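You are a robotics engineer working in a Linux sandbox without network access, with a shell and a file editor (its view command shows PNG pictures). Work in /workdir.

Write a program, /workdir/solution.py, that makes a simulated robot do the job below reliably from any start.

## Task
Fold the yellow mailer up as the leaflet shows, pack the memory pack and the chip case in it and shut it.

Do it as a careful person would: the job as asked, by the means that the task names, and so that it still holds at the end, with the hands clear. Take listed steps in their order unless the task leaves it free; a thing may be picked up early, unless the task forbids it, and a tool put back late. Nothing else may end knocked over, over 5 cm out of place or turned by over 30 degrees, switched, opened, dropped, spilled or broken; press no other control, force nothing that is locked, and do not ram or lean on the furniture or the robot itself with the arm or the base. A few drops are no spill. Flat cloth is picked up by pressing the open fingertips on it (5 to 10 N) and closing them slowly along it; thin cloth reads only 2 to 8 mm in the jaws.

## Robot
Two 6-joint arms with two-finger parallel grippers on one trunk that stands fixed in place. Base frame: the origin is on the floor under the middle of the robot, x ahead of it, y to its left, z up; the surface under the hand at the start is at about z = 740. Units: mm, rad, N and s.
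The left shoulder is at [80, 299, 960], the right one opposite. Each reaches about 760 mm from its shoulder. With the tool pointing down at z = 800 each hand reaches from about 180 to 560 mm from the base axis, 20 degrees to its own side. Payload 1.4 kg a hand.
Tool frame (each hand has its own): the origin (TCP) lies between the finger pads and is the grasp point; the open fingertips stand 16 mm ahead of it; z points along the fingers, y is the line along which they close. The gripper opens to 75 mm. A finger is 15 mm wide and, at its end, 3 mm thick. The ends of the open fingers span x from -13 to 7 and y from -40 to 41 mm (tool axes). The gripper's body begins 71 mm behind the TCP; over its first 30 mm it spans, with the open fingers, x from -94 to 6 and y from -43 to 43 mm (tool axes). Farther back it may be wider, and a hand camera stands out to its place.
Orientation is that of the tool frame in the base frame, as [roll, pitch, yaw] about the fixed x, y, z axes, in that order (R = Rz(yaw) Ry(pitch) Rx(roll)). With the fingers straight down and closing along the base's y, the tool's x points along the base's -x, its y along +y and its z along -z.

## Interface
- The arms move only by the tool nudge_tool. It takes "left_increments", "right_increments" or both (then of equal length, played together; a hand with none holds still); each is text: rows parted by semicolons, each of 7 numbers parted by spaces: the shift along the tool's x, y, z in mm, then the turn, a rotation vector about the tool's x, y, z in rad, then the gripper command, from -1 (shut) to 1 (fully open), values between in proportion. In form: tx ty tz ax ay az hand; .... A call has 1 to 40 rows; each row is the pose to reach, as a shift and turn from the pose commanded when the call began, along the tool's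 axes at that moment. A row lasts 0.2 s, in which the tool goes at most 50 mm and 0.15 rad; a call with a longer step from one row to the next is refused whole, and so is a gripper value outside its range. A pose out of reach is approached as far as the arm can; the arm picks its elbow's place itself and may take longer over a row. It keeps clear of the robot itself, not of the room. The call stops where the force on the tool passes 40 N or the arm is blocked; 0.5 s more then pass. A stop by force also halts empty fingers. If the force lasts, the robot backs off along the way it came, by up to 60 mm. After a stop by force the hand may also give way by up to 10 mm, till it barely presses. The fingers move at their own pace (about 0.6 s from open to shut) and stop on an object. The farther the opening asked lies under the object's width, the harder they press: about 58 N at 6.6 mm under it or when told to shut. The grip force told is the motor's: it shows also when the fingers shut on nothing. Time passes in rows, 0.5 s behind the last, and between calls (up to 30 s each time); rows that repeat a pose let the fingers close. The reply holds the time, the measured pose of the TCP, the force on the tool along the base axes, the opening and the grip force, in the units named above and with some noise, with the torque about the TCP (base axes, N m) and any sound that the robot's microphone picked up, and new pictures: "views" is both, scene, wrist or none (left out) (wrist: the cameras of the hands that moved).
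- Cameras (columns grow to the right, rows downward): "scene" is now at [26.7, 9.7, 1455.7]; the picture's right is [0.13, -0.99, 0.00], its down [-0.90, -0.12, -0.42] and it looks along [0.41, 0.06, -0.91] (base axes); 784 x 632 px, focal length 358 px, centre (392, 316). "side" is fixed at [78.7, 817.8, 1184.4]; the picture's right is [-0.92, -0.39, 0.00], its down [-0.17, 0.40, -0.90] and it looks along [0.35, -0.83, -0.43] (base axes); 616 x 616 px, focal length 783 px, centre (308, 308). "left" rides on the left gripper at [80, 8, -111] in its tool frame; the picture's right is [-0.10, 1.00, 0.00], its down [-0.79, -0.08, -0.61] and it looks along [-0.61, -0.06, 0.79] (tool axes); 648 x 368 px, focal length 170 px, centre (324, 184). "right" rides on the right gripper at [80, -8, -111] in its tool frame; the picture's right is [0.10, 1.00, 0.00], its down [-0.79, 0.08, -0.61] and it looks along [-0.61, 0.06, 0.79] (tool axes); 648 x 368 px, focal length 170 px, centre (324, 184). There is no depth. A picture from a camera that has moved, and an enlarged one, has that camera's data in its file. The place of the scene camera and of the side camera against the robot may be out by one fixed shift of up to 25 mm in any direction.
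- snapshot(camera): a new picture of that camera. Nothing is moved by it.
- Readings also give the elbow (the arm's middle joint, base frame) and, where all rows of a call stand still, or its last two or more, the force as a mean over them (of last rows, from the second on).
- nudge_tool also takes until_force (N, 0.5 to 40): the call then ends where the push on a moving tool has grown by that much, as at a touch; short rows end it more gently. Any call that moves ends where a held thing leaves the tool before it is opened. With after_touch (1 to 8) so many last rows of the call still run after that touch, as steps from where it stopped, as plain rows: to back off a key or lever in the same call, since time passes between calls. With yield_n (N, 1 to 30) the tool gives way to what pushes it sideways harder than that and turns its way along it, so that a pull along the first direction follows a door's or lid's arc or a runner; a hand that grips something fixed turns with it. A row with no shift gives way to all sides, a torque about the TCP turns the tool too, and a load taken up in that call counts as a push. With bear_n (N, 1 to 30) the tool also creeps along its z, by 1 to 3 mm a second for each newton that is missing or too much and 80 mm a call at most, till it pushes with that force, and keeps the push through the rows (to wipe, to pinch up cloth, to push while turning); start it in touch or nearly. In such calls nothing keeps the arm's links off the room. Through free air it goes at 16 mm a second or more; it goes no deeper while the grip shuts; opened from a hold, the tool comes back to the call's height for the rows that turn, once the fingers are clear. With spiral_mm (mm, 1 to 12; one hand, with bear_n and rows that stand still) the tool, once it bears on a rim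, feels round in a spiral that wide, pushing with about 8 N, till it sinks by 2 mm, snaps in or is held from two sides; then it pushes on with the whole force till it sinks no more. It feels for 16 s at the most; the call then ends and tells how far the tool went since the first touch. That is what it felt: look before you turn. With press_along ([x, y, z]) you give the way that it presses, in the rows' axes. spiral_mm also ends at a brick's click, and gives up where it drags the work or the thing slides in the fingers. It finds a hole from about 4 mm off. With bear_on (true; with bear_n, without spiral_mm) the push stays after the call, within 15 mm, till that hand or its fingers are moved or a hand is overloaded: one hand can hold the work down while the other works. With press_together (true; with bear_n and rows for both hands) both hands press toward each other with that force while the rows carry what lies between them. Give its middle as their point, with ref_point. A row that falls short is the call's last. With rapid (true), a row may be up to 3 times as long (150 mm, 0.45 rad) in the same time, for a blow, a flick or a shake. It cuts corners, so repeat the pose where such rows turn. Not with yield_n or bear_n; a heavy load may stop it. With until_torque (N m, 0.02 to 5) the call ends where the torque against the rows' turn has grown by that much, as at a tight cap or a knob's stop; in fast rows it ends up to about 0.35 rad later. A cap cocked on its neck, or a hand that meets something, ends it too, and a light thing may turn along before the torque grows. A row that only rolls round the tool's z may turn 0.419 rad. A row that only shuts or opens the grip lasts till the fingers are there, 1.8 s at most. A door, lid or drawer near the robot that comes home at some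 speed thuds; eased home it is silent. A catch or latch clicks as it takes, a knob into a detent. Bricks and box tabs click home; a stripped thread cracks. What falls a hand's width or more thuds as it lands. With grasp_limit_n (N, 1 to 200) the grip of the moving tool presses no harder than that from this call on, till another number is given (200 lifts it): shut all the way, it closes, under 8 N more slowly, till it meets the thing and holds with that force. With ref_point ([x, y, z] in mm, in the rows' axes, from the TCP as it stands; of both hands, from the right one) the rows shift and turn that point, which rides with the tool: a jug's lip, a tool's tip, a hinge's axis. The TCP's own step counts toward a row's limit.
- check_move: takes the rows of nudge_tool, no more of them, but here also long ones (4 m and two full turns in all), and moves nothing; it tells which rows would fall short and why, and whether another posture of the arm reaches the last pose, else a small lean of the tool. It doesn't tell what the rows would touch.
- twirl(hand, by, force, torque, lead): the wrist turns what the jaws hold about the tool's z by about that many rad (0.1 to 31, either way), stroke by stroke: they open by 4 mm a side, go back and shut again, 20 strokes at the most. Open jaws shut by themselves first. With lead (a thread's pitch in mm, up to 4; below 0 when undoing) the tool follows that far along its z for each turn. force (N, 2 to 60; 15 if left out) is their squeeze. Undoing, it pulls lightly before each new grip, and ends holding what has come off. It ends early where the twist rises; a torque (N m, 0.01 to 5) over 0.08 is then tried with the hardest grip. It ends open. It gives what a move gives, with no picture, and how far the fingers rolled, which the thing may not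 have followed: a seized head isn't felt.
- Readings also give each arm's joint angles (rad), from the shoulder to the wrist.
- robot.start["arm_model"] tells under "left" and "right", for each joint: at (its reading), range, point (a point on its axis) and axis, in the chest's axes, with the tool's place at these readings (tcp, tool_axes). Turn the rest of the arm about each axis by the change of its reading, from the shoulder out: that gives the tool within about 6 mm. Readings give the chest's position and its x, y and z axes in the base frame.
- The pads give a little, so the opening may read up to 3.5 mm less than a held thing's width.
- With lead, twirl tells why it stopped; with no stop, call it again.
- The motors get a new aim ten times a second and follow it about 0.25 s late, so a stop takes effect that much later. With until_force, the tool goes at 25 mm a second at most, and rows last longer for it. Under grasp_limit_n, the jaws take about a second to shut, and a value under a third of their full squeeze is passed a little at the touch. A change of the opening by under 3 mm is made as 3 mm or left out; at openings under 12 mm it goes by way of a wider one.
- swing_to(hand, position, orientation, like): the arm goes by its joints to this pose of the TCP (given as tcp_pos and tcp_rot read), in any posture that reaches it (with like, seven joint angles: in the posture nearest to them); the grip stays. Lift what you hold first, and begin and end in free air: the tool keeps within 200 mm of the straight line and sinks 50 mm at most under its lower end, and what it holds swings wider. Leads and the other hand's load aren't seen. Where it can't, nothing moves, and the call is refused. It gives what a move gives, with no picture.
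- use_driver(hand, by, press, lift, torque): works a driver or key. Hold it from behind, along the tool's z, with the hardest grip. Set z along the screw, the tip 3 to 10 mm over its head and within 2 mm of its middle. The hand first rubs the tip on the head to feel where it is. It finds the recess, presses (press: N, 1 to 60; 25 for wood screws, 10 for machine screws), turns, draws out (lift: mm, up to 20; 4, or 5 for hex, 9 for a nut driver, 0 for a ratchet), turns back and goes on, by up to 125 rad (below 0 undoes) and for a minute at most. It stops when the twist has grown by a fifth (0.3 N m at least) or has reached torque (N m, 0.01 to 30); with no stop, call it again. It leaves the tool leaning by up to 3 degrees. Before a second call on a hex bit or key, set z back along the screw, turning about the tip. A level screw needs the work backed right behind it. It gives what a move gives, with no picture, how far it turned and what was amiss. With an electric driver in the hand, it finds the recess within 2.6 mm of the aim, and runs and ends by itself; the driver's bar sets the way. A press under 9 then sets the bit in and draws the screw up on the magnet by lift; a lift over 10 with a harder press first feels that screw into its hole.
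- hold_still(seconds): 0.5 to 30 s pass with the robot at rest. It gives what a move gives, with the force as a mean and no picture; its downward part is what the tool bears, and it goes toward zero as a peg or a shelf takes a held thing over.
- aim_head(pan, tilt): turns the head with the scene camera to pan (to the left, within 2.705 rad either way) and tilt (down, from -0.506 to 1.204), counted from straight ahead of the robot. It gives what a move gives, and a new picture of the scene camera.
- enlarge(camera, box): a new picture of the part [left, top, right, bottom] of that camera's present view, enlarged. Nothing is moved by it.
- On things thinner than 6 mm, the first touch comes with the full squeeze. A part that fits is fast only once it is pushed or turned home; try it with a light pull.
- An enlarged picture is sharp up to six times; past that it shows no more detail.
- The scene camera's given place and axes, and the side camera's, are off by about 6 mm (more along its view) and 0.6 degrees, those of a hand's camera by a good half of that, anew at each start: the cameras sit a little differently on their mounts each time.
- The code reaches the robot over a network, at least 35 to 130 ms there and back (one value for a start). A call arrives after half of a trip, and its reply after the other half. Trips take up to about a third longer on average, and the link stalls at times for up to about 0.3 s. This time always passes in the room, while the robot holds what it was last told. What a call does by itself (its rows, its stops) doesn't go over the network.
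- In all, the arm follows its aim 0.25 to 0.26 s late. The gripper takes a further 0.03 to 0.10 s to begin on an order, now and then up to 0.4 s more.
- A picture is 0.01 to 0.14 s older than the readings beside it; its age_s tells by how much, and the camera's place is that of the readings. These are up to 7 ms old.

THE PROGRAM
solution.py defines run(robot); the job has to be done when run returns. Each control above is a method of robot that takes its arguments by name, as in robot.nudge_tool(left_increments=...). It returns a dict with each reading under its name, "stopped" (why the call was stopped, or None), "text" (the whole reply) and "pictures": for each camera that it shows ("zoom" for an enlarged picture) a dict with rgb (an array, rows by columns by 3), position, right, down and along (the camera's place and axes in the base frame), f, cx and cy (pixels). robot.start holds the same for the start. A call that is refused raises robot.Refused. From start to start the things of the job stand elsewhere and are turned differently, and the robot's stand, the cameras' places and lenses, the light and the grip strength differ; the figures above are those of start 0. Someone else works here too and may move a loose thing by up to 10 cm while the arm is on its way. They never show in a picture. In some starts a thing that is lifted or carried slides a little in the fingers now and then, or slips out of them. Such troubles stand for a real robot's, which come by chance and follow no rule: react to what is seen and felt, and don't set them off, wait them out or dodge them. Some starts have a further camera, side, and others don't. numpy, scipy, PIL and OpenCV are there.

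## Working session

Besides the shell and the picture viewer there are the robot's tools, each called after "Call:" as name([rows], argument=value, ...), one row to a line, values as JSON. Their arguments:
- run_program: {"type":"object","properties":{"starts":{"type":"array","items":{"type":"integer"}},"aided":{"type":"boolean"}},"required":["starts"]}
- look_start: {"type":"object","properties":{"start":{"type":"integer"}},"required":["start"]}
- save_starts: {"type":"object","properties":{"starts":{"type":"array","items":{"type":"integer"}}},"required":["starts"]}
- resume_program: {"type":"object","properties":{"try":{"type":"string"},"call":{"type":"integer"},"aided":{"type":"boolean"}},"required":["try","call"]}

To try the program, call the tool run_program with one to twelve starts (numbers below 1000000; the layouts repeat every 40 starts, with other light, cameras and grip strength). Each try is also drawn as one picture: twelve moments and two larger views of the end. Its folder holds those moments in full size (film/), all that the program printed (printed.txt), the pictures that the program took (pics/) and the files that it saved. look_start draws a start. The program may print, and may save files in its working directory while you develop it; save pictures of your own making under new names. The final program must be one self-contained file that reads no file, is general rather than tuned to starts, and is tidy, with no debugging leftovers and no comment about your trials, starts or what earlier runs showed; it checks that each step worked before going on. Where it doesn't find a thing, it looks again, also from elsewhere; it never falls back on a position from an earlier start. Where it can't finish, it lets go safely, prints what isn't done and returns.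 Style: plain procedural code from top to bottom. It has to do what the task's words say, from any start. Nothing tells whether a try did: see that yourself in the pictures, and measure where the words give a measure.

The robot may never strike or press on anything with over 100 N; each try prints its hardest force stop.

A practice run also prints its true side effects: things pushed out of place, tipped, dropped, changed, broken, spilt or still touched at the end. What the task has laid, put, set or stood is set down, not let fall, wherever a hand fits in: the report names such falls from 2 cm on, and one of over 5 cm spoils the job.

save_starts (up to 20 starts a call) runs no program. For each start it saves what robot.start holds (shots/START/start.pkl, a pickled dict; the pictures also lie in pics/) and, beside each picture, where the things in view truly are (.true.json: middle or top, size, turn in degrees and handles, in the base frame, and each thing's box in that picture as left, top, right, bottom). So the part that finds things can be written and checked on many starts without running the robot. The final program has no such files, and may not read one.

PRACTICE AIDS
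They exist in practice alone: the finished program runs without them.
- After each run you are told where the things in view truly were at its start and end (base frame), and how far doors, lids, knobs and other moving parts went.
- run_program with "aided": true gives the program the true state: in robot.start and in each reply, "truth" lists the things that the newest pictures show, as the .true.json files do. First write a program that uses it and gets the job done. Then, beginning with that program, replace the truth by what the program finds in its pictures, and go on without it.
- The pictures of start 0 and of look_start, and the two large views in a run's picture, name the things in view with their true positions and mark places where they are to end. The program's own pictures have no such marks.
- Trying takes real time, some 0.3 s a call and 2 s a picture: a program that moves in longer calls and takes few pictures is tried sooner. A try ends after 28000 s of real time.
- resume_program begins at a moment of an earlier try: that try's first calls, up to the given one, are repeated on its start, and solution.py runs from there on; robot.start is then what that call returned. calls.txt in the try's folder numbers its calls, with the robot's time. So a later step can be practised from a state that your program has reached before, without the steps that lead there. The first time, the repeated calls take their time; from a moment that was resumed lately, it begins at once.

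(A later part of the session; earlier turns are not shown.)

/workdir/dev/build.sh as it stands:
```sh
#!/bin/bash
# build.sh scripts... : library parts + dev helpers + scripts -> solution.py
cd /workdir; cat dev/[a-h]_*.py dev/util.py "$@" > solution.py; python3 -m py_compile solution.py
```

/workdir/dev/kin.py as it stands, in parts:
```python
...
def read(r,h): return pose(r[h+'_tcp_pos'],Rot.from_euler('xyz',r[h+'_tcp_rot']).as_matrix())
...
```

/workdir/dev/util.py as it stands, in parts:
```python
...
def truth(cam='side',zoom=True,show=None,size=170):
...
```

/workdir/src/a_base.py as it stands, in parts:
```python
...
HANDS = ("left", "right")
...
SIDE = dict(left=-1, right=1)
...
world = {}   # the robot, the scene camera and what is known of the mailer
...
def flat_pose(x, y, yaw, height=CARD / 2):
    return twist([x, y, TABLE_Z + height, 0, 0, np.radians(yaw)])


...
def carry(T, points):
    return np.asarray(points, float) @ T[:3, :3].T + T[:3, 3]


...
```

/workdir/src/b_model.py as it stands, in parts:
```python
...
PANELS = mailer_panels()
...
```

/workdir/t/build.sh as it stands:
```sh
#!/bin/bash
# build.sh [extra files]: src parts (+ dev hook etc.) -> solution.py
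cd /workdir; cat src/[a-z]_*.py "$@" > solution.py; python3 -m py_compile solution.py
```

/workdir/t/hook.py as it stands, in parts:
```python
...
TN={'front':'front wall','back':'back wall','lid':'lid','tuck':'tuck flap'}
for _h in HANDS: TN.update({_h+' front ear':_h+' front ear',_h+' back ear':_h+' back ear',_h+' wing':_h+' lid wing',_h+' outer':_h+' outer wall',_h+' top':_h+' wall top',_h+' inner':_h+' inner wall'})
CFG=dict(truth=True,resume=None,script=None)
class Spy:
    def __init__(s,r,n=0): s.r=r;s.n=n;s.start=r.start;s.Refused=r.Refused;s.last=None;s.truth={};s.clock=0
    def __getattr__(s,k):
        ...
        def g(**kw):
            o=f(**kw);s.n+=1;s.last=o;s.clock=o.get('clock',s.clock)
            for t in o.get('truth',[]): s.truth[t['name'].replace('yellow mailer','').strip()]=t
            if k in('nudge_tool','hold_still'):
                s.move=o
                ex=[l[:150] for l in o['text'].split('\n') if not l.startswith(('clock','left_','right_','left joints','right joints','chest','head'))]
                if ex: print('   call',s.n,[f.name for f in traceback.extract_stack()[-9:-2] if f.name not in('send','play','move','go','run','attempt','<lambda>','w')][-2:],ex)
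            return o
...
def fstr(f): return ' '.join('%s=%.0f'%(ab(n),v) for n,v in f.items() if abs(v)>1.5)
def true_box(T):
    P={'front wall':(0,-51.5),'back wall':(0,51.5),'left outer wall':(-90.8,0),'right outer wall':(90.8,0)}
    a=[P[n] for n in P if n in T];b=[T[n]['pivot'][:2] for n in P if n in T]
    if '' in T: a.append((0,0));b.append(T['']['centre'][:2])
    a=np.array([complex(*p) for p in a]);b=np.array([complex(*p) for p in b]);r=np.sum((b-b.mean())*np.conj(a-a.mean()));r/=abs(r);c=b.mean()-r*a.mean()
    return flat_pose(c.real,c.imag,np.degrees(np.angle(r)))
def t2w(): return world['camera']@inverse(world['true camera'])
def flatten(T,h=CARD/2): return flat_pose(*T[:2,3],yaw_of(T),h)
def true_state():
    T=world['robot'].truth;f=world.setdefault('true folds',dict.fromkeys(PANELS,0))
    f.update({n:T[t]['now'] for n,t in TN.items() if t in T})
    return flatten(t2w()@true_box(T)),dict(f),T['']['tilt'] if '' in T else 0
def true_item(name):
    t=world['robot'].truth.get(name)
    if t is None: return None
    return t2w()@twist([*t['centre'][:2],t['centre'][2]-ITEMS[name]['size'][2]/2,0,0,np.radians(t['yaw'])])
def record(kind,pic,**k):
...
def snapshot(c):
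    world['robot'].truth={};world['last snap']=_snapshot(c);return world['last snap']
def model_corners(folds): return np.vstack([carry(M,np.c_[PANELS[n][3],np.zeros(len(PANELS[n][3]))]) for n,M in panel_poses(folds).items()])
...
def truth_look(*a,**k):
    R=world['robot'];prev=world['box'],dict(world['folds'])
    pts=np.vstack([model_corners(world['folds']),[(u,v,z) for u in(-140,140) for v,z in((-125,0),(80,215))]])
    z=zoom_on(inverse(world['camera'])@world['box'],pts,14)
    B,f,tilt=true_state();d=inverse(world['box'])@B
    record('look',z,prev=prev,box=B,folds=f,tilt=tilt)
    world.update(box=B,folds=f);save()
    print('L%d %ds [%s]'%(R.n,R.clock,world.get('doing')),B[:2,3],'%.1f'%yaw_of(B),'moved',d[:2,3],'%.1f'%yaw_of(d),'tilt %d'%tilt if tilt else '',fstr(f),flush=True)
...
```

View /tmp/m.png

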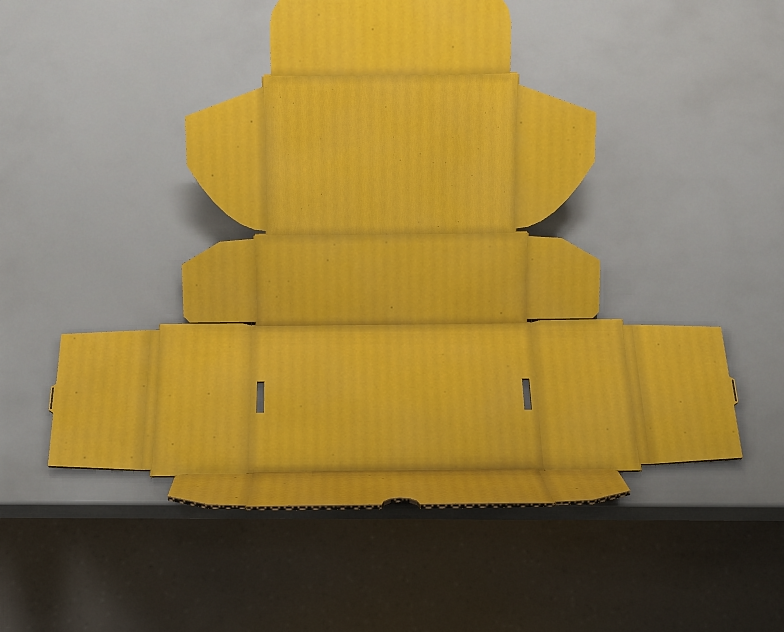

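```bash
cd /workdir; python3 - <<'E'
s=open('t/hook.py').read()
s=s.replace("s.truth={};s.clock=0","s.truth={};s.clock=0;s.log=open('log.txt','w')")
s=s.replace("""            if k in('nudge_tool','hold_still'):""","""            if 'pictures' in o and o['pictures'] and 'truth' in o: world.setdefault('true folds',dict.fromkeys(PANELS,0)).update({n:s.truth[t]['now'] for n,t in TN.items() if t in s.truth and any(x['name'].endswith('mailer '+t) for x in o['truth'])})
            if k in('nudge_tool','hold_still'):""")
a=s.index("def true_box(T)");b=s.index("def t2w()")
s=s[:a]+'''def true_box(T):
    P={'front wall':(0,-51.5),'back wall':(0,51.5),'left outer wall':(-90.8,0),'right outer wall':(90.8,0)}
    a=[P[n] for n in P if n in T]+[(0,0)];b=[T[n]['pivot'][:2] for n in P if n in T]+[T['']['centre'][:2]];y=T['']['yaw']
    for h in HANDS:
        if h+' inner wall' in T and abs(T[h+' outer wall']['now'] if h+' outer wall' in T else T[h+' inner wall']['pivot'][2]-741)<3: a.append((156.5*SIDE[h],0));b.append(T[h+' inner wall']['pivot'][:2])
    f=least_squares(lambda x:np.r_[(carry(flat_pose(*x),np.c_[a,np.zeros(len(a))])[:,:2]-b).ravel(),(x[2]-y)*1.],[*b[-1],y])
    return flat_pose(*f.x)
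_print=print
def print(*a,**k):
    if 'robot' in world: _print(*a,file=world['robot'].log,flush=True)
    if str(a[0]).startswith(('While','Not done','The mailer','calls')): _print(*a)
_rest=rest
def rest(*hands):
    if CFG['peek'] and world['robot'].n>100 and len(world.get('true camera',[])): snapshot('scene')
    _rest(*hands)
'''+s[b:]
s=s.replace("CFG=dict(truth=True,","CFG=dict(truth=True,peek=True,")
s=s.replace("""    T=world['robot'].truth;f=world.setdefault('true folds',dict.fromkeys(PANELS,0))
    f.update({n:T[t]['now'] for n,t in TN.items() if t in T})
""","""    T=world['robot'].truth;f=world['true folds']
""")
s=s.replace("pts=np.vstack([model_corners(world['folds']),[(u,v,z) for u in(-140,140) for v,z in((-125,0),(80,215))]])","pts=np.vstack([model_corners(world['folds']),model_corners(world['true folds']),[(u,v,z) for u in(-140,140) for v,z in((-125,0),(80,215))]])")
open('t/hook.py','w').write(s)
E
t/build.sh t/hook.py
```

```text
(no output)
```

Call:
run_program(starts=[0,7,20], aided=true)

```text
start 0: the program ran to its end; ended at 727 s after 362 calls; force stops 0; side effects: none; picture: runs/083_start0/film.png
truly, at the start (base frame, mm): yellow mailer middle [307.0, 136.0, 741.0], turned -78.0 degrees; memory pack middle [353.0, 393.0, 748.0], turned -169.0 degrees; yellow mailer inside top [311.0, 137.0, 743.0], turned -78.0 degrees; chip case middle [372.0, -271.0, 748.0], turned -11.0 degrees; yellow mailer left wall top middle [276.0, 286.0, 741.0], turned to -0.0 degrees (shut 90.0, open 0.0); yellow mailer left inner wall middle [269.0, 317.0, 741.0], turned to -0.0 degrees (shut 90.0, open 0.0); yellow mailer left outer wall middle [283.0, 254.0, 741.0], turned to -0.0 degrees (shut 90.0, open 0.0); yellow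 mailer right front ear middle [252.0, 12.0, 741.0], turned to -0.0 degrees (shut 90.0, open 0.0); yellow mailer right wall top middle [339.0, -14.0, 741.0], turned to -0.0 degrees (shut 90.0, open 0.0); yellow mailer right outer wall middle [332.0, 18.0, 741.0], turned to -0.0 degrees (shut 90.0, open 0.0); yellow mailer right inner wall middle [345.0, -45.0, 741.0], turned to -0.0 degrees (shut 90.0, open 0.0); yellow mailer left front ear middle [207.0, 227.0, 741.0], turned to -0.0 degrees (shut 90.0, open 0.0); yellow mailer left back ear middle [363.0, 260.0, 741.0], turned to 0.0 degrees (shut 90.0, open 0.0); yellow mailer front wall middle [228.0, 120.0, 741.0], turned to 0.0 degrees (shut 90.0, open 0.0); yellow mailer right back ear middle [408.0, 45.0, 741.0], turned to 0.0 degrees (shut 90.0, open 0.0); yellow mailer left lid wing middle [444.0, 268.0, 741.0], turned to 0.0 degrees (shut 90.0, open 0.0)
truly, at the end (base frame, mm): yellow mailer middle [410.0, 21.0, 741.0], turned -74.0 degrees; memory pack middle [353.0, 393.0, 748.0], turned -169.0 degrees; yellow mailer inside top [414.0, 22.0, 743.0], turned -74.0 degrees; chip case middle [410.0, -371.0, 748.0], turned 0.0 degrees; yellow mailer left lid wing middle [431.0, 132.0, 851.0], turned to -1.2 degrees (shut 90.0, open 0.0); yellow mailer left wall top middle [385.0, 105.0, 801.0], turned to 83.3 degrees (shut 90.0, open 0.0); yellow mailer left outer wall middle [385.0, 108.0, 771.0], turned to 89.6 degrees (shut 90.0, open 0.0); yellow mailer left front ear middle [357.0, 97.0, 770.0], turned to 89.4 degrees (shut 90.0, open 0.0); yellow mailer right inner wall middle [454.0, -128.0, 796.0], turned to 0.2 degrees (shut 90.0, open 0.0); yellow mailer left inner wall middle [387.0, 101.0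, 773.0], turned to 96.0 degrees (shut 90.0, open 0.0); yellow mailer left back ear middle [413.0, 113.0, 769.0], turned to 89.4 degrees (shut 90.0, open 0.0)
truly, parts that move: yellow mailer left wall top turns from 90 (shut) to 0 (open) degrees: -0 at the start, -0 to 88.2 on the way, 83.3 at the end; yellow mailer left inner wall turns from 90 (shut) to 0 (open) degrees: -0 at the start, -0 to 109.2 on the way, 96 at the end; yellow mailer left outer wall turns from 90 (shut) to 0 (open) degrees: -0 at the start, -0.2 to 90.6 on the way, 89.6 at the end; yellow mailer right front ear turns from 90 (shut) to 0 (open) degrees: -0 at the start, -19.8 to 154.2 on the way, 87.6 at the end; yellow mailer right wall top turns from 90 (shut) to 0 (open) degrees: -0 at the start, -0.1 to 106.7 on the way, 55.6 at the end; yellow mailer right outer wall turns from 90 (shut) to 0 (open) degrees: -0 at the start, -0.1 to 90.4 on the way, 19.9 at the end; yellow mailer right inner wall turns from 90 (shut) to 0 (open) degrees: -0 at the start, -2.4 to 14.5 on the way, 0.2 at the end; yellow mailer left front ear turns from 90 (shut) to 0 (open) degrees: -0 at the start, -19.8 to 156.1 on the way, 89.4 at the end
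Not done: could not roll the right side wall, nor what comes after it: it did not work in 3 tries.
calls 362 clock 726.6 clicks 1

start 7: the program ran to its end; ended at 851 s after 453 calls; force stops 0; side effects: none; picture: runs/083_start7/film.png
truly, at the start (base frame, mm): yellow mailer middle [480.0, -106.0, 741.0], turned -93.0 degrees; memory pack middle [490.0, 266.0, 748.0], turned -39.0 degrees; yellow mailer inside top [484.0, -106.0, 743.0], turned -93.0 degrees; chip case middle [469.0, -394.0, 748.0], turned 9.0 degrees; yellow mailer right front ear middle [395.0, -212.0, 741.0], turned to -0.0 degrees (shut 90.0, open 0.0); yellow mailer front wall middle [399.0, -102.0, 741.0], turned to 0.0 degrees (shut 90.0, open 0.0); yellow mailer right outer wall middle [474.0, -226.0, 741.0], turned to -0.0 degrees (shut 90.0, open 0.0); yellow mailer left front ear middle [406.0, 8.0, 741.0], turned to -0.0 degrees (shut 90.0, open 0.0); yellow mailer right wall top middle [472.0, -259.0, 741.0], turned to -0.0 degrees (shut 90.0, open 0.0); yellow mailer right inner wall middle [470.0, -291.0, 741.0], turned to -0.0 degrees (shut 90.0, open 0.0); yellow mailer left wall top middle [487.0, 47.0, 741.0], turned to -0.0 degrees (shut 90.0, open 0.0); yellow mailer left inner wall middle [489.0, 79.0, 741.0], turned to -0.0 degrees (shut 90.0, open 0.0); yellow mailer left outer wall middle [486.0, 15.0, 741.0], turned to -0.0 degrees (shut 90.0, open 0.0); yellow mailer right back ear middle [554.0, -220.0, 741.0], turned to 0.0 degrees (shut 90.0, open 0.0); yellow mailer back wall middle [561.0, -110.0, 741.0], turned to -0.0 degrees (shut 90.0, open 0.0); yellow mailer left back ear middle [565.0, 0.0, 741.0], turned to 0.0 degrees (shut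 90.0, open 0.0)
truly, at the end (base frame, mm): yellow mailer middle [382.0, 7.0, 741.0], turned -83.0 degrees; memory pack middle [391.0, 8.0, 751.0], turned -84.0 degrees; yellow mailer inside top [386.0, 8.0, 743.0], turned -83.0 degrees; chip case middle [389.0, 0.0, 767.0], turned 5.0 degrees; yellow mailer left wall top middle [371.0, 95.0, 801.0], turned to 88.5 degrees (shut 90.0, open 0.0); yellow mailer left lid wing middle [403.0, 90.0, 851.0], turned to 89.8 degrees (shut 90.0, open 0.0); yellow mailer left front ear middle [342.0, 91.0, 770.0], turned to 89.4 degrees (shut 90.0, open 0.0); yellow mailer left outer wall middle [371.0, 98.0, 771.0], turned to 89.5 degrees (shut 90.0, open 0.0); yellow mailer left inner wall middle [372.0, 91.0, 772.0], turned to 90.8 degrees (shut 90.0, open 0.0); yellow mailer left back ear middle [400.0, 98.0, 770.0], turned to 89.4 degrees (shut 90.0, open 0.0)
truly, parts that move: yellow mailer right front ear turns from 90 (shut) to 0 (open) degrees: -0 at the start, -18 to 155.8 on the way, 89.4 at the end; yellow mailer front wall turns from 90 (shut) to 0 (open) degrees: 0 at the start, -3.2 to 144.8 on the way, 90.2 at the end; yellow mailer right outer wall turns from 90 (shut) to 0 (open) degrees: -0 at the start, -1 to 90.5 on the way, 89.5 at the end; yellow mailer left front ear turns from 90 (shut) to 0 (open) degrees: -0 at the start, -18 to 157.3 on the way, 89.4 at the end; yellow mailer right wall top turns from 90 (shut) to 0 (open) degrees: -0 at the start, -0.4 to 94 on the way, 84.7 at the end; yellow mailer right inner wall turns from 90 (shut) to 0 (open) degrees: -0 at the start, -1.2 to 96.9 on the way, 94.5 at the end; yellow mailer left wall top turns from 90 (shut) to 0 (open) degrees: -0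 at the start, -0 to 92.4 on the way, 88.5 at the end; yellow mailer left inner wall turns from 90 (shut) to 0 (open) degrees: -0 at the start, -0.1 to 110.8 on the way, 90.8 at the end
While trying to fold the tuck flap: the right hand cannot reach [391. -10. 905.].
While trying to fold the tuck flap: the right hand cannot reach [391. -10. 905.].
While trying to fold the tuck flap: the right hand cannot reach [391. -11. 905.].
Not done: could not fold the tuck flap, nor what comes after it: it did not work in 3 tries.
calls 453 clock 851.1 clicks 2

start 20: the program ran to its end; ended at 736 s after 360 calls; force stops 0; side effects: none; picture: runs/083_start20/film.png
truly, at the start (base frame, mm): yellow mailer middle [488.0, -157.0, 741.0], turned -56.0 degrees; memory pack middle [450.0, 270.0, 748.0], turned 15.0 degrees; yellow mailer inside top [492.0, -155.0, 743.0], turned -56.0 degrees; chip case middle [481.0, -391.0, 748.0], turned 30.0 degrees; yellow mailer front wall middle [421.0, -202.0, 741.0], turned to 0.0 degrees (shut 90.0, open 0.0); yellow mailer left inner wall middle [386.0, -3.0, 741.0], turned to -0.0 degrees (shut 90.0, open 0.0); yellow mailer right front ear middle [483.0, -293.0, 741.0], turned to -0.0 degrees (shut 90.0, open 0.0); yellow mailer left wall top middle [403.0, -30.0, 741.0], turned to -0.0 degrees (shut 90.0, open 0.0); yellow mailer left front ear middle [361.0, -110.0, 741.0], turned to -0.0 degrees (shut 90.0, open 0.0); yellow mailer left outer wall middle [422.0, -57.0, 741.0], turned to -0.0 degrees (shut 90.0, open 0.0); yellow mailer right outer wall middle [555.0, -258.0, 741.0], turned to -0.0 degrees (shut 90.0, open 0.0); yellow mailer left back ear middle [494.0, -22.0, 741.0], turned to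 0.0 degrees (shut 90.0, open 0.0); yellow mailer right wall top middle [574.0, -285.0, 741.0], turned to -0.0 degrees (shut 90.0, open 0.0); yellow mailer back wall middle [556.0, -112.0, 741.0], turned to -0.0 degrees (shut 90.0, open 0.0); yellow mailer right inner wall middle [591.0, -312.0, 741.0], turned to -0.0 degrees (shut 90.0, open 0.0); yellow mailer right back ear middle [616.0, -205.0, 741.0], turned to 0.0 degrees (shut 90.0, open 0.0)
truly, at the end (base frame, mm): yellow mailer middle [421.0, 24.0, 741.0], turned -74.0 degrees; memory pack middle [416.0, 370.0, 748.0], turned 0.0 degrees; yellow mailer inside top [425.0, 25.0, 743.0], turned -74.0 degrees; chip case middle [481.0, -391.0, 748.0], turned 30.0 degrees; yellow mailer left lid wing middle [441.0, 134.0, 850.0], turned to -1.5 degrees (shut 90.0, open 0.0); yellow mailer left wall top middle [397.0, 108.0, 801.0], turned to 77.9 degrees (shut 90.0, open 0.0); yellow mailer left outer wall middle [396.0, 111.0, 771.0], turned to 89.6 degrees (shut 90.0, open 0.0); yellow mailer left front ear middle [368.0, 99.0, 770.0], turned to 89.4 degrees (shut 90.0, open 0.0); yellow mailer left inner wall middle [398.0, 104.0, 773.0], turned to 101.3 degrees (shut 90.0, open 0.0); yellow mailer left back ear middle [426.0, 116.0, 770.0], turned to 89.4 degrees (shut 90.0, open 0.0); yellow mailer right inner wall middle [465.0, -129.0, 793.0], turned to 0.1 degrees (shut 90.0, open 0.0)
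truly, parts that move: yellow mailer front wall turns from 90 (shut) to 0 (open) degrees: 0 at the start, -5 to 142.8 on the way, 87.9 at the end; yellow mailer left inner wall turns from 90 (shut) to 0 (open) degrees: -0 at the start, -0.1 to 110.3 on the way, 101.3 at the end; yellow mailer right front ear turns from 90 (shut) to 0 (open) degrees: -0 at the start, -13.1 to 155.7 on the way, 73.3 at the end; yellow mailer left wall top turns from 90 (shut) to 0 (open) degrees: -0 at the start, -0 to 87.8 on the way, 77.9 at the end; yellow mailer left front ear turns from 90 (shut) to 0 (open) degrees: -0 at the start, -13.1 to 156.2 on the way, 89.4 at the end; yellow mailer left outer wall turns from 90 (shut) to 0 (open) degrees: -0 at the start, -0.1 to 90.8 on the way, 89.6 at the end; yellow mailer right outer wall turns from 90 (shut) to 0 (open) degrees: -0 at the start, -1.1 to 90.4 on the way, 18 at the end; yellow mailer left back ear turns from 90 (shut) to 0 (open) degrees: 0 at the start, -11.7 to 156.2 on the way, 89.4 at the end
Not done: could not roll the right side wall, nor what comes after it: it did not work in 3 tries.
calls 360 clock 736.4 clicks 1
```

```bash
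cd /workdir && ls && wc -l src/*.py t/*.py t/build.sh && cat t/build.sh && cat src/a_base.py
```

```text
__pycache__
dev
pics
runs
shots
solution.py
src
start0
t
  331 src/a_base.py
  131 src/b_model.py
  103 src/c_vision.py
   89 src/e_cal.py
  517 src/f_steps.py
  103 src/g_run.py
  107 t/dry.py
  109 t/hook.py
    3 t/build.sh
 1493 total
#!/bin/bash
# build.sh [extra files]: src parts (+ dev hook etc.) -> solution.py
cd /workdir; cat src/[a-z]_*.py "$@" > solution.py; python3 -m py_compile solution.py
"""Fold the yellow mailer, pack the memory pack and the chip case in it and shut it."""

import re
from collections import namedtuple

import cv2
import numpy as np
from scipy.ndimage import map_coordinates
from scipy.optimize import least_squares
from scipy.spatial.transform import Rotation

HANDS = ("left", "right")
OTHER = dict(left="right", right="left")
SIDE = dict(left=-1, right=1)
TABLE_Z = 740.0
CARD = 2.8

arms = {}    # per hand: kinematics, calibration and the state of its command
world = {}   # the robot, the scene camera and what is known of the mailer


class Trouble(Exception):
    """A step did not go as planned."""


# ---------------------------------------------------------------- geometry

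def unit(v):
    return np.asarray(v, float) / np.linalg.norm(v)


def pose(position, rotation=np.eye(3)):
    T = np.eye(4)
    T[:3, :3] = rotation
    T[:3, 3] = position
    return T


def spin(rotation_vector):
    return cv2.Rodrigues(np.asarray(rotation_vector, float))[0]


def rotvec(rotation):
    return Rotation.from_matrix(rotation).as_rotvec()


def twist(x):
    return pose(x[:3], spin(x[3:6]))


def about(point, axis, angle):
    R = spin(np.asarray(axis, float) * angle)
    return pose(point - R @ point, R)


def flat_pose(x, y, yaw, height=CARD / 2):
    return twist([x, y, TABLE_Z + height, 0, 0, np.radians(yaw)])


def yaw_of(T):
    return np.degrees(np.arctan2(T[1, 0], T[0, 0]))


def inverse(T):
    return pose(-T[:3, :3].T @ T[:3, 3], T[:3, :3].T)


def carry(T, points):
    return np.asarray(points, float) @ T[:3, :3].T + T[:3, 3]


def difference(A, B):
    """The shift and turn that lead from B to A."""
    return np.r_[A[:3, 3] - B[:3, 3], rotvec(A[:3, :3] @ B[:3, :3].T)]


def close(A, B, distance, degrees):
    d = difference(A, B)
    return np.linalg.norm(d[:3]) < distance and np.linalg.norm(d[3:]) < np.radians(degrees)


def blend(A, B, t):
    d = difference(B, A) * t
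    return pose(A[:3, 3] + d[:3], spin(d[3:]) @ A[:3, :3])


# ---------------------------------------------------------------- arms
# A hand's pose is that of the end of its fingertips, with the tool's axes.
# A stance is such a pose, the push to give there (force and moment) and the opening of the jaws.

Stance = namedtuple("Stance", "pose push jaws")

JOINTS = [0, 1, 3, 4, 5, 6]
TIP = pose([0.5, 0, 16])
USUAL_POSTURE = np.array([0.3, 0.6, 1.5, 0.8, 1.57, 0.0])
NO_PUSH = np.zeros(6)
OPEN = 75.0
# A joint moves only while its command leads it by its friction, and gives under load like a spring.
FRICTION = np.array([7.0, 16.5, 16.0, 15.0, 14.5, 14.0]) / 1000
FRICTION_AT_REACH = np.array([0.0, 15.0, 0.0, 0.0, 0.0, 0.0]) / 1000
SAG = np.array([0.0, -3.2, -3.2, -0.6, -1.0, 0.5]) / 1000
STIFFNESS = np.array([80.0, 80.0, 80.0, 10.0, 10.0, 10.0]) * 1000
MOST_TRIM = np.array([0.04, 0.04, 0.04, 0.12, 0.12, 0.05])


def joint_chain(arm, q):
    """The TCP's pose at these joint angles, and its Jacobian."""
    T = np.eye(4)
    axes, points = [], []
    for axis, point, angle in zip(arm["axes"], arm["points"], q - arm["at"]):
        axes.append(T[:3, :3] @ axis)
        points.append(carry(T, point))
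        T = T @ about(point, axis, angle)
    T = T @ arm["tcp"]
    return T, np.vstack([np.cross(axes, T[:3, 3] - points).T, np.transpose(axes)])


def solve_chain(arm, T, q):
    """Joint angles near q that put the TCP at T, or None."""
    weight = np.array([1, 1, 1, 300, 300, 300])
    for _ in range(60):
        now, jacobian = joint_chain(arm, q)
        error = difference(T, now) * weight
        if np.abs(error).max() < 0.02:
            return q
        jacobian = jacobian * weight[:, None]
        step = np.linalg.solve(jacobian.T @ jacobian + 4 * np.eye(6), jacobian.T @ error)
        q = q + step * min(1, 0.3 / np.abs(step).max())
    return None


def tip_at(arm, q):
    """Where the fingertips truly are at these joint readings."""
    return arm["base"] @ joint_chain(arm, q + arm["offsets"])[0] @ TIP


def joints_for(arm, T, q=USUAL_POSTURE):
    """The joint readings near q at which the fingertips truly are at T, or None out of reach."""
    q = solve_chain(arm, inverse(arm["base"]) @ T @ inverse(TIP), q + arm["offsets"])
    if q is None:
        return None
    q = q - arm["offsets"]
    if np.any(q < arm["range"][:, 0] + 0.04) or np.any(q > arm["range"][:, 1] - 0.04) or q[2] < 0.3:
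        return None
    return q


def tip(hand):
    return tip_at(arms[hand], arms[hand]["q"])


def aim(hand):
    """The stance that the hand was last sent to, without its push."""
    return Stance(tip_at(arms[hand], arms[hand]["goal"]), NO_PUSH, arms[hand]["jaws"])


def take_readings(reply):
    for hand, arm in arms.items():
        read = pose(reply[hand + "_tcp_pos"], Rotation.from_euler("xyz", reply[hand + "_tcp_rot"]).as_matrix())
        rough = np.array(reply[hand + "_joint angles"])[JOINTS]
        q = solve_chain(arm, read, rough)
        arm.update(q=rough if q is None else q, gap=reply[hand + "_finger_gap"])
    return reply


def relax(*hands):
    """Take the place where a hand has got to as its goal."""
    for hand in hands:
        arms[hand].update(goal=arms[hand]["q"], slack=np.zeros(6), trim=np.zeros(6))


def set_up_arms(robot):
    start = robot.start
    world.update(robot=robot, clicks=0)
    chest = pose(start["chest position"], Rotation.from_matrix(np.transpose(start["chest axes"])).as_matrix())
    for hand, side in SIDE.items():
        model = start["arm_model"][hand]
        camera_axes = [[0.098 * side, -0.787, -0.609], [0.995, 0.077 * side, 0.06 * side], [0, -0.612, 0.791]]
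        bracket = inverse(TIP) @ pose([80.4, -7.8 * side, -111], Rotation.from_matrix(camera_axes).as_matrix())
        arms[hand] = dict(
            axes=np.array([chest[:3, :3] @ unit(model["axis"][j]) for j in JOINTS]),
            points=carry(chest, model["point"])[JOINTS],
            at=np.array(model["at"])[JOINTS],
            range=np.array(model["range"])[JOINTS],
            tcp=chest @ pose(model["tcp"], Rotation.from_matrix(np.transpose(model["tool_axes"])).as_matrix()),
            bracket=bracket, mount=bracket, base=np.eye(4), offsets=np.zeros(6), sightings=[], touches=[],
            push=NO_PUSH, jaws=OPEN)
    take_readings(start)
    relax(*HANDS)
    for arm in arms.values():
        arm["command"] = np.r_[arm["q"], 1]


def commanded_step(hand, start, end):
    return inverse(joint_chain(arms[hand], start[:6])[0]) @ joint_chain(arms[hand], end[:6])[0]


def in_short_steps(rows):
    """These rows (per hand, six joint angles and the gripper command), with more put in where steps are long."""
    last, short = {hand: arms[hand]["command"] for hand in rows[0]}, []
    for row in rows:
        steps = [commanded_step(hand, last[hand], row[hand]) for hand in row]
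        size = max(max(np.linalg.norm(T[:3, 3]) / 46, np.linalg.norm(rotvec(T[:3, :3])) / 0.14) for T in steps)
        parts = int(size) + 1
        for k in range(1, parts + 1):
            short.append({hand: last[hand] + (row[hand] - last[hand]) * k / parts for hand in row})
        last = row
    return short


def send(rows, options):
    """Send rows to the robot in as few calls as it takes."""
    while rows:
        rows = in_short_steps(rows)
        texts, taken = {hand: [] for hand in rows[0]}, 0
        for row in rows[:40]:
            moves = {hand: commanded_step(hand, arms[hand]["command"], row[hand]) for hand in row}
            if any(np.linalg.norm(rotvec(T[:3, :3])) > 2.4 for T in moves.values()):
                break
            for hand, T in moves.items():
                texts[hand].append(" ".join("%.5f" % x for x in (*T[:3, 3], *rotvec(T[:3, :3]), row[hand][6])))
            taken += 1
        increments = {hand + "_increments": ";".join(text) for hand, text in texts.items()}
        reply = take_readings(world["robot"].nudge_tool(**increments, **options))
        world["clicks"] += len(re.findall(r"heard:.*click", reply["text"]))
        if not reply["stopped"] and "out of reach" not in reply["text"]:
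            for hand, command in rows[taken - 1].items():
                arms[hand]["command"] = command
            rows = rows[taken:]
            continue
        # A stop sets the command of both arms back to where they are.
        standing = {hand: arm["command"] for hand, arm in arms.items()}
        let_go = re.search(r"row (\d+).*held thing left", reply["text"])
        done = min(int(let_go[1]) if let_go else 0, len(rows) - 1)
        for hand, arm in arms.items():
            arm["command"] = np.r_[arm["q"], rows[done].get(hand, standing[hand])[6]]
        if not let_go:
            relax(*HANDS)
            for arm in arms.values():
                arm["push"] = NO_PUSH
            raise Trouble("the arms were stopped (%s)" % (reply["stopped"] or "out of reach"))
        rows = [{**standing, **row} for row in rows[done:]]


def play(paths, repeats=1, **options):
    """Run joint paths (per hand, one entry a row), leading each joint by its friction and by the push wanted."""
    rows = [{} for _ in range(max(len(path) for path in paths.values()) + repeats)]
    for hand, path in paths.items():
        arm = arms[hand]
        for row, (q, push, jaws) in zip(rows, path + [path[-1]] * len(rows)):
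            arm.update(slack=np.clip(arm["slack"] + (q - arm["goal"]) / 0.002, -1, 1), goal=q, push=push, jaws=jaws)
            T, jacobian = joint_chain(arm, q + arm["offsets"])
            torque = jacobian.T @ np.r_[push[:3], push[3:] + np.cross(T[:3, :3] @ TIP[:3, 3], push[:3])]
            friction = (FRICTION + FRICTION_AT_REACH * np.sin(q[1])) * arm["slack"]
            row[hand] = np.r_[q + SAG + arm["trim"] + friction + torque / STIFFNESS, 2 * jaws / OPEN - 1]
    send(rows, options)


def reachable_joints(hand, T, q=USUAL_POSTURE):
    q = joints_for(arms[hand], T, q)
    if q is None:
        raise Trouble("the %s hand cannot reach %s" % (hand, np.round(T[:3, 3])))
    return q


def straight(hand, way, speed):
    """The joint path that takes a hand straight through these stances at this speed (mm/s)."""
    q, path = arms[hand]["goal"], []
    last = aim(hand)._replace(push=arms[hand]["push"])
    for step in way:
        d, more_push = difference(step.pose, last.pose), step.push - last.push
        length = max(np.linalg.norm(d[:3]), 150 * np.linalg.norm(d[3:]), 2 * np.linalg.norm(more_push[:3]))
        count = int(length / (0.2 * speed)) + 1
        for t in np.arange(1, count + 1) / count:
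            q = reachable_joints(hand, blend(last.pose, step.pose, t), q)
            path.append((q, last.push + more_push * t, last.jaws + (step.jaws - last.jaws) * t))
        last = step
    return path


def move(ways, speed=120):
    """Move one hand or both, each through its list of stances."""
    play({hand: straight(hand, way, speed) for hand, way in ways.items()})


def go(hand, way, speed=120):
    move({hand: way}, speed)


def swing(stances):
    """Move one hand or both to a stance by the joints; for free air only."""
    paths = {}
    for hand, target in stances.items():
        start, end = arms[hand]["goal"], reachable_joints(hand, target.pose)
        count = int(np.max(np.abs(end - start) / [0.09, 0.09, 0.11, 0.13, 0.13, 0.13])) + 2
        paths[hand] = [(q, NO_PUSH, target.jaws) for q in np.linspace(start, end, count + 1)[1:]]
    play(paths)


def follow(ways, speed=60):
    """Go through stances one by one, making up for what the load holds a hand back."""
    for steps in zip(*ways.values()):
        move({hand: [step] for hand, step in zip(ways, steps)}, speed)
        for hand in ways:
            arm = arms[hand]
            arm["trim"] = np.clip(arm["trim"] + 0.7 * (arm["goal"] - arm["q"]), -MOST_TRIM, MOST_TRIM)


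def drop_trim(hand):
    arms[hand]["trim"] = np.zeros(6)


def settle(hand):
    """Bring a hand that is in free air exactly to where it was sent."""
    arm = arms[hand]
    for _ in range(4):
        if close(aim(hand).pose, tip(hand), 0.8, 5):
            return
        error = arm["goal"] - arm["q"]
        back = (error * arm["slack"] < 0.001) & (np.abs(error) > 0.0015)
        arm["trim"] = np.where(back, 0.5 * error, arm["trim"] + error)
        arm["slack"] = np.where(back, 0.85 * np.sign(error), arm["slack"])
        play({hand: [(arm["goal"], NO_PUSH, arm["jaws"])]})


def grip(hand, jaws, force=200):
    play({hand: [(arms[hand]["goal"], arms[hand]["push"], jaws)]}, repeats=3, grasp_limit_n=force)


def wait(seconds):
    take_readings(world["robot"].hold_still(seconds=seconds))
```

```bash
cd /workdir && cat src/b_model.py
```

```text
# ---------------------------------------------------------------- the mailer
# Mailer frame: origin in the middle of the floor, u to the right, v toward the lid, z up.

def both_halves(half):
    return half + [(-u, v) for u, v in half[::-1]]


def mailer_panels():
    """Each panel's parent, a point of its crease, the way it leads off from there and its flat outline."""
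    panels = {
        "floor": (None, None, None, both_halves([(90.8, -51.5), (90.8, 51.5)])),
        "front": ("floor", (0, -51.5), (0, -1), both_halves([(0, -101), (7, -103.5), (10, -110.3), (87.5, -110.3), (87.5, -51.5)])),
        "back": ("floor", (0, 51.5), (0, 1), both_halves([(87.5, 51.5), (87.5, 110.6)])),
        "lid": ("back", (0, 110.6), (0, 1), both_halves([(79.2, 110.6), (79.2, 210.4)])),
        "tuck": ("lid", (0, 210.4), (0, 1), both_halves([(74.7, 210.4), (74.7, 240.6), (72.6, 250.2), (63.9, 259.3), (53.7, 262.2)]))}
    ear = [(87.5, 54.5), (130.3, 54.5), (134.4, 58.6), (134.4, 92.3), (109.5, 106.6), (87.5, 108.3)]
    flaps = {
        "front ear": ("front", 87.5, [(u, -v) for u, v in ear[::-1]]),
        "back ear": ("back", 87.5, ear),
        "wing": ("lid", 79.2, [(79.2, 112.8), (87.9, 114.1), (97.1, 118.1), (107.5, 126.2), (118, 138), (129, 154.5),
                               (129, 185.4), (79.2, 202.9)]),
        "outer": ("floor", 90.8, [(90.8, -52.9), (149.8, -52.9), (149.8, 52.9), (90.8, 52.9)]),
        "top": ("outer", 149.8, [(149.8, -49), (156.5, -49), (156.5, 49), (149.8, 49)]),
        "inner": ("top", 156.5, [(156.5, -49), (212.9, -45.8), (212.9, -10), (216.5, -9), (216.5, 9), (212.9, 10),
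                                 (212.9, 45.8), (156.5, 49)])}
    for hand, side in zip(HANDS, (-1, 1)):
        for name, (parent, u, outline) in flaps.items():
            panels[hand + " " + name] = (parent if parent in panels else hand + " " + parent, (side * u, 0), (side, 0),
                                         [(side * u, v) for u, v in outline[::side]])
    return panels


PANELS = mailer_panels()


def panel_poses(folds):
    """What carries each panel from the flat blank to its place at these folds (degrees), in the mailer frame."""
    poses = {}
    for name, (parent, point, way, _) in PANELS.items():
        poses[name] = np.eye(4) if parent is None else poses[parent] @ about(
            np.array([*point, 0.0]), [way[1], -way[0], 0], np.radians(folds[name]))
    return poses


def free_edges():
    """Points along the free edges of the flat blank, and the way that each edge runs with the card on its left."""
    runs = [
        [(10, -110.3), (87.5, -110.3)],
        [(87.5, -108.3), (109.5, -106.6), (134.4, -92.3), (134.4, -58.6), (130.3, -54.5)],
        [(134, -52.9), (149.8, -52.9)], [(149.8, -49), (212.9, -45.8), (212.9, -10.5)],
        [(212.9, 10.5), (212.9, 45.8), (149.8, 49)], [(149.8, 52.9), (134, 52.9)],
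        [(130.3, 54.5), (134.4, 58.6), (134.4, 92.3), (109.5, 106.6), (87.5, 108.3)],
        [(80, 112.8), (87.9, 114.1), (97.1, 118.1), (107.5, 126.2), (118, 138), (129, 154.5), (129, 185.4), (80, 202.9)],
        [(74.7, 210.4), (74.7, 240.6), (72.6, 250.2), (63.9, 259.3), (53.7, 262.2), (0, 262.2)],
        [(81.6, -10.8), (81.6, 10.8), (86.2, 10.8), (86.2, -10.8), (81.6, -10.8)]]
    points, tangents = [], []
    for corners in runs:
        for a, b in zip(np.array(corners), np.array(corners[1:])):
            count = max(1, int(np.linalg.norm(b - a) / 4))
            for side in (1, -1):
                for t in (np.arange(count) + 0.5) / count:
                    points.append([*((a + t * (b - a)) * [side, 1]), CARD / 2])
                    tangents.append([*(unit(b - a) * [1, side]), 0])
    return np.array(points), np.array(tangents)


BLANK_POINTS, BLANK_TANGENTS = free_edges()


# ---------------------------------------------------------------- stances
# Stances are written in the mailer frame as for the right hand, and mirrored for the left.

U, V, UP = np.eye(3)
FRONT_CREASE, BACK_CREASE, SIDE_CREASE = -51.5 * V, 51.5 * V, 90.8 * U
WORK = flat_pose(380, 0, -90)       # where the mailer is folded
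ASKEW = flat_pose(386, 0, -47.5)    # where both hands have room for the first fold


def ray(way, angle):
    """The level direction way, raised by this angle (degrees)."""
    return way * np.cos(np.radians(angle)) + UP * np.sin(np.radians(angle))


def bearing(angle):
    return U * np.cos(np.radians(angle)) + V * np.sin(np.radians(angle))


def leaning(lean, toward, camera):
    """The axes of a hand that leans from upright toward one bearing, with its camera toward another."""
    z = -ray(bearing(toward), 90 - lean)
    y = unit(np.cross(z, bearing(camera)))
    return np.c_[np.cross(y, z), y, z]


def stance(hand, point, axes, push=(0, 0, 0), jaws=0, finger=0, lever=(0, 0, 0), frame=None):
    """With finger 1 or -1 that finger is on the point, not the middle; the push acts lever away from there."""
    frame = world["box"] if frame is None else frame
    pad = finger * jaws / 2 * axes[:, 1]
    T, force, moment = pose(point - pad, axes), np.array(push, float), np.cross(pad + lever, push)
    if hand == "left":
        T = np.diag([-1, 1, 1, 1]) @ T @ np.diag([1, -1, 1, 1])
        force, moment = force * [-1, 1, 1], moment * [1, -1, -1]
    return Stance(frame @ T, np.r_[frame[:3, :3] @ force, frame[:3, :3] @ moment], jaws)


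def moved(hand, start, *shifts):
    """Stances without push that lie by these shifts off another."""
    shifts = [world["box"][:3, :3] @ (np.array(shift, float) * [SIDE[hand], 1, 1]) for shift in shifts]
    return [Stance(pose(shift) @ start.pose, NO_PUSH, start.jaws) for shift in shifts]


def rest(*hands):
    """Swing hands out to the sides, clear of the scene camera's view."""
    swing({hand: stance(hand, [480, -150, 190], leaning(0, 0, -90), frame=WORK) for hand in hands})


def approach(hand, target, *shifts):
    """Come from rest toward a stance, by way of places that lie by these shifts off it."""
    first, *others = moved(hand, target, *shifts)
    swing({hand: first})
    if others:
        go(hand, others)


def leave(hand, *shifts):
    """Stop pushing and go back to rest, by way of places that lie by these shifts off the present one."""
    drop_trim(hand)
    go(hand, moved(hand, aim(hand), (0, 0, 0), *shifts))
    rest(hand)
```

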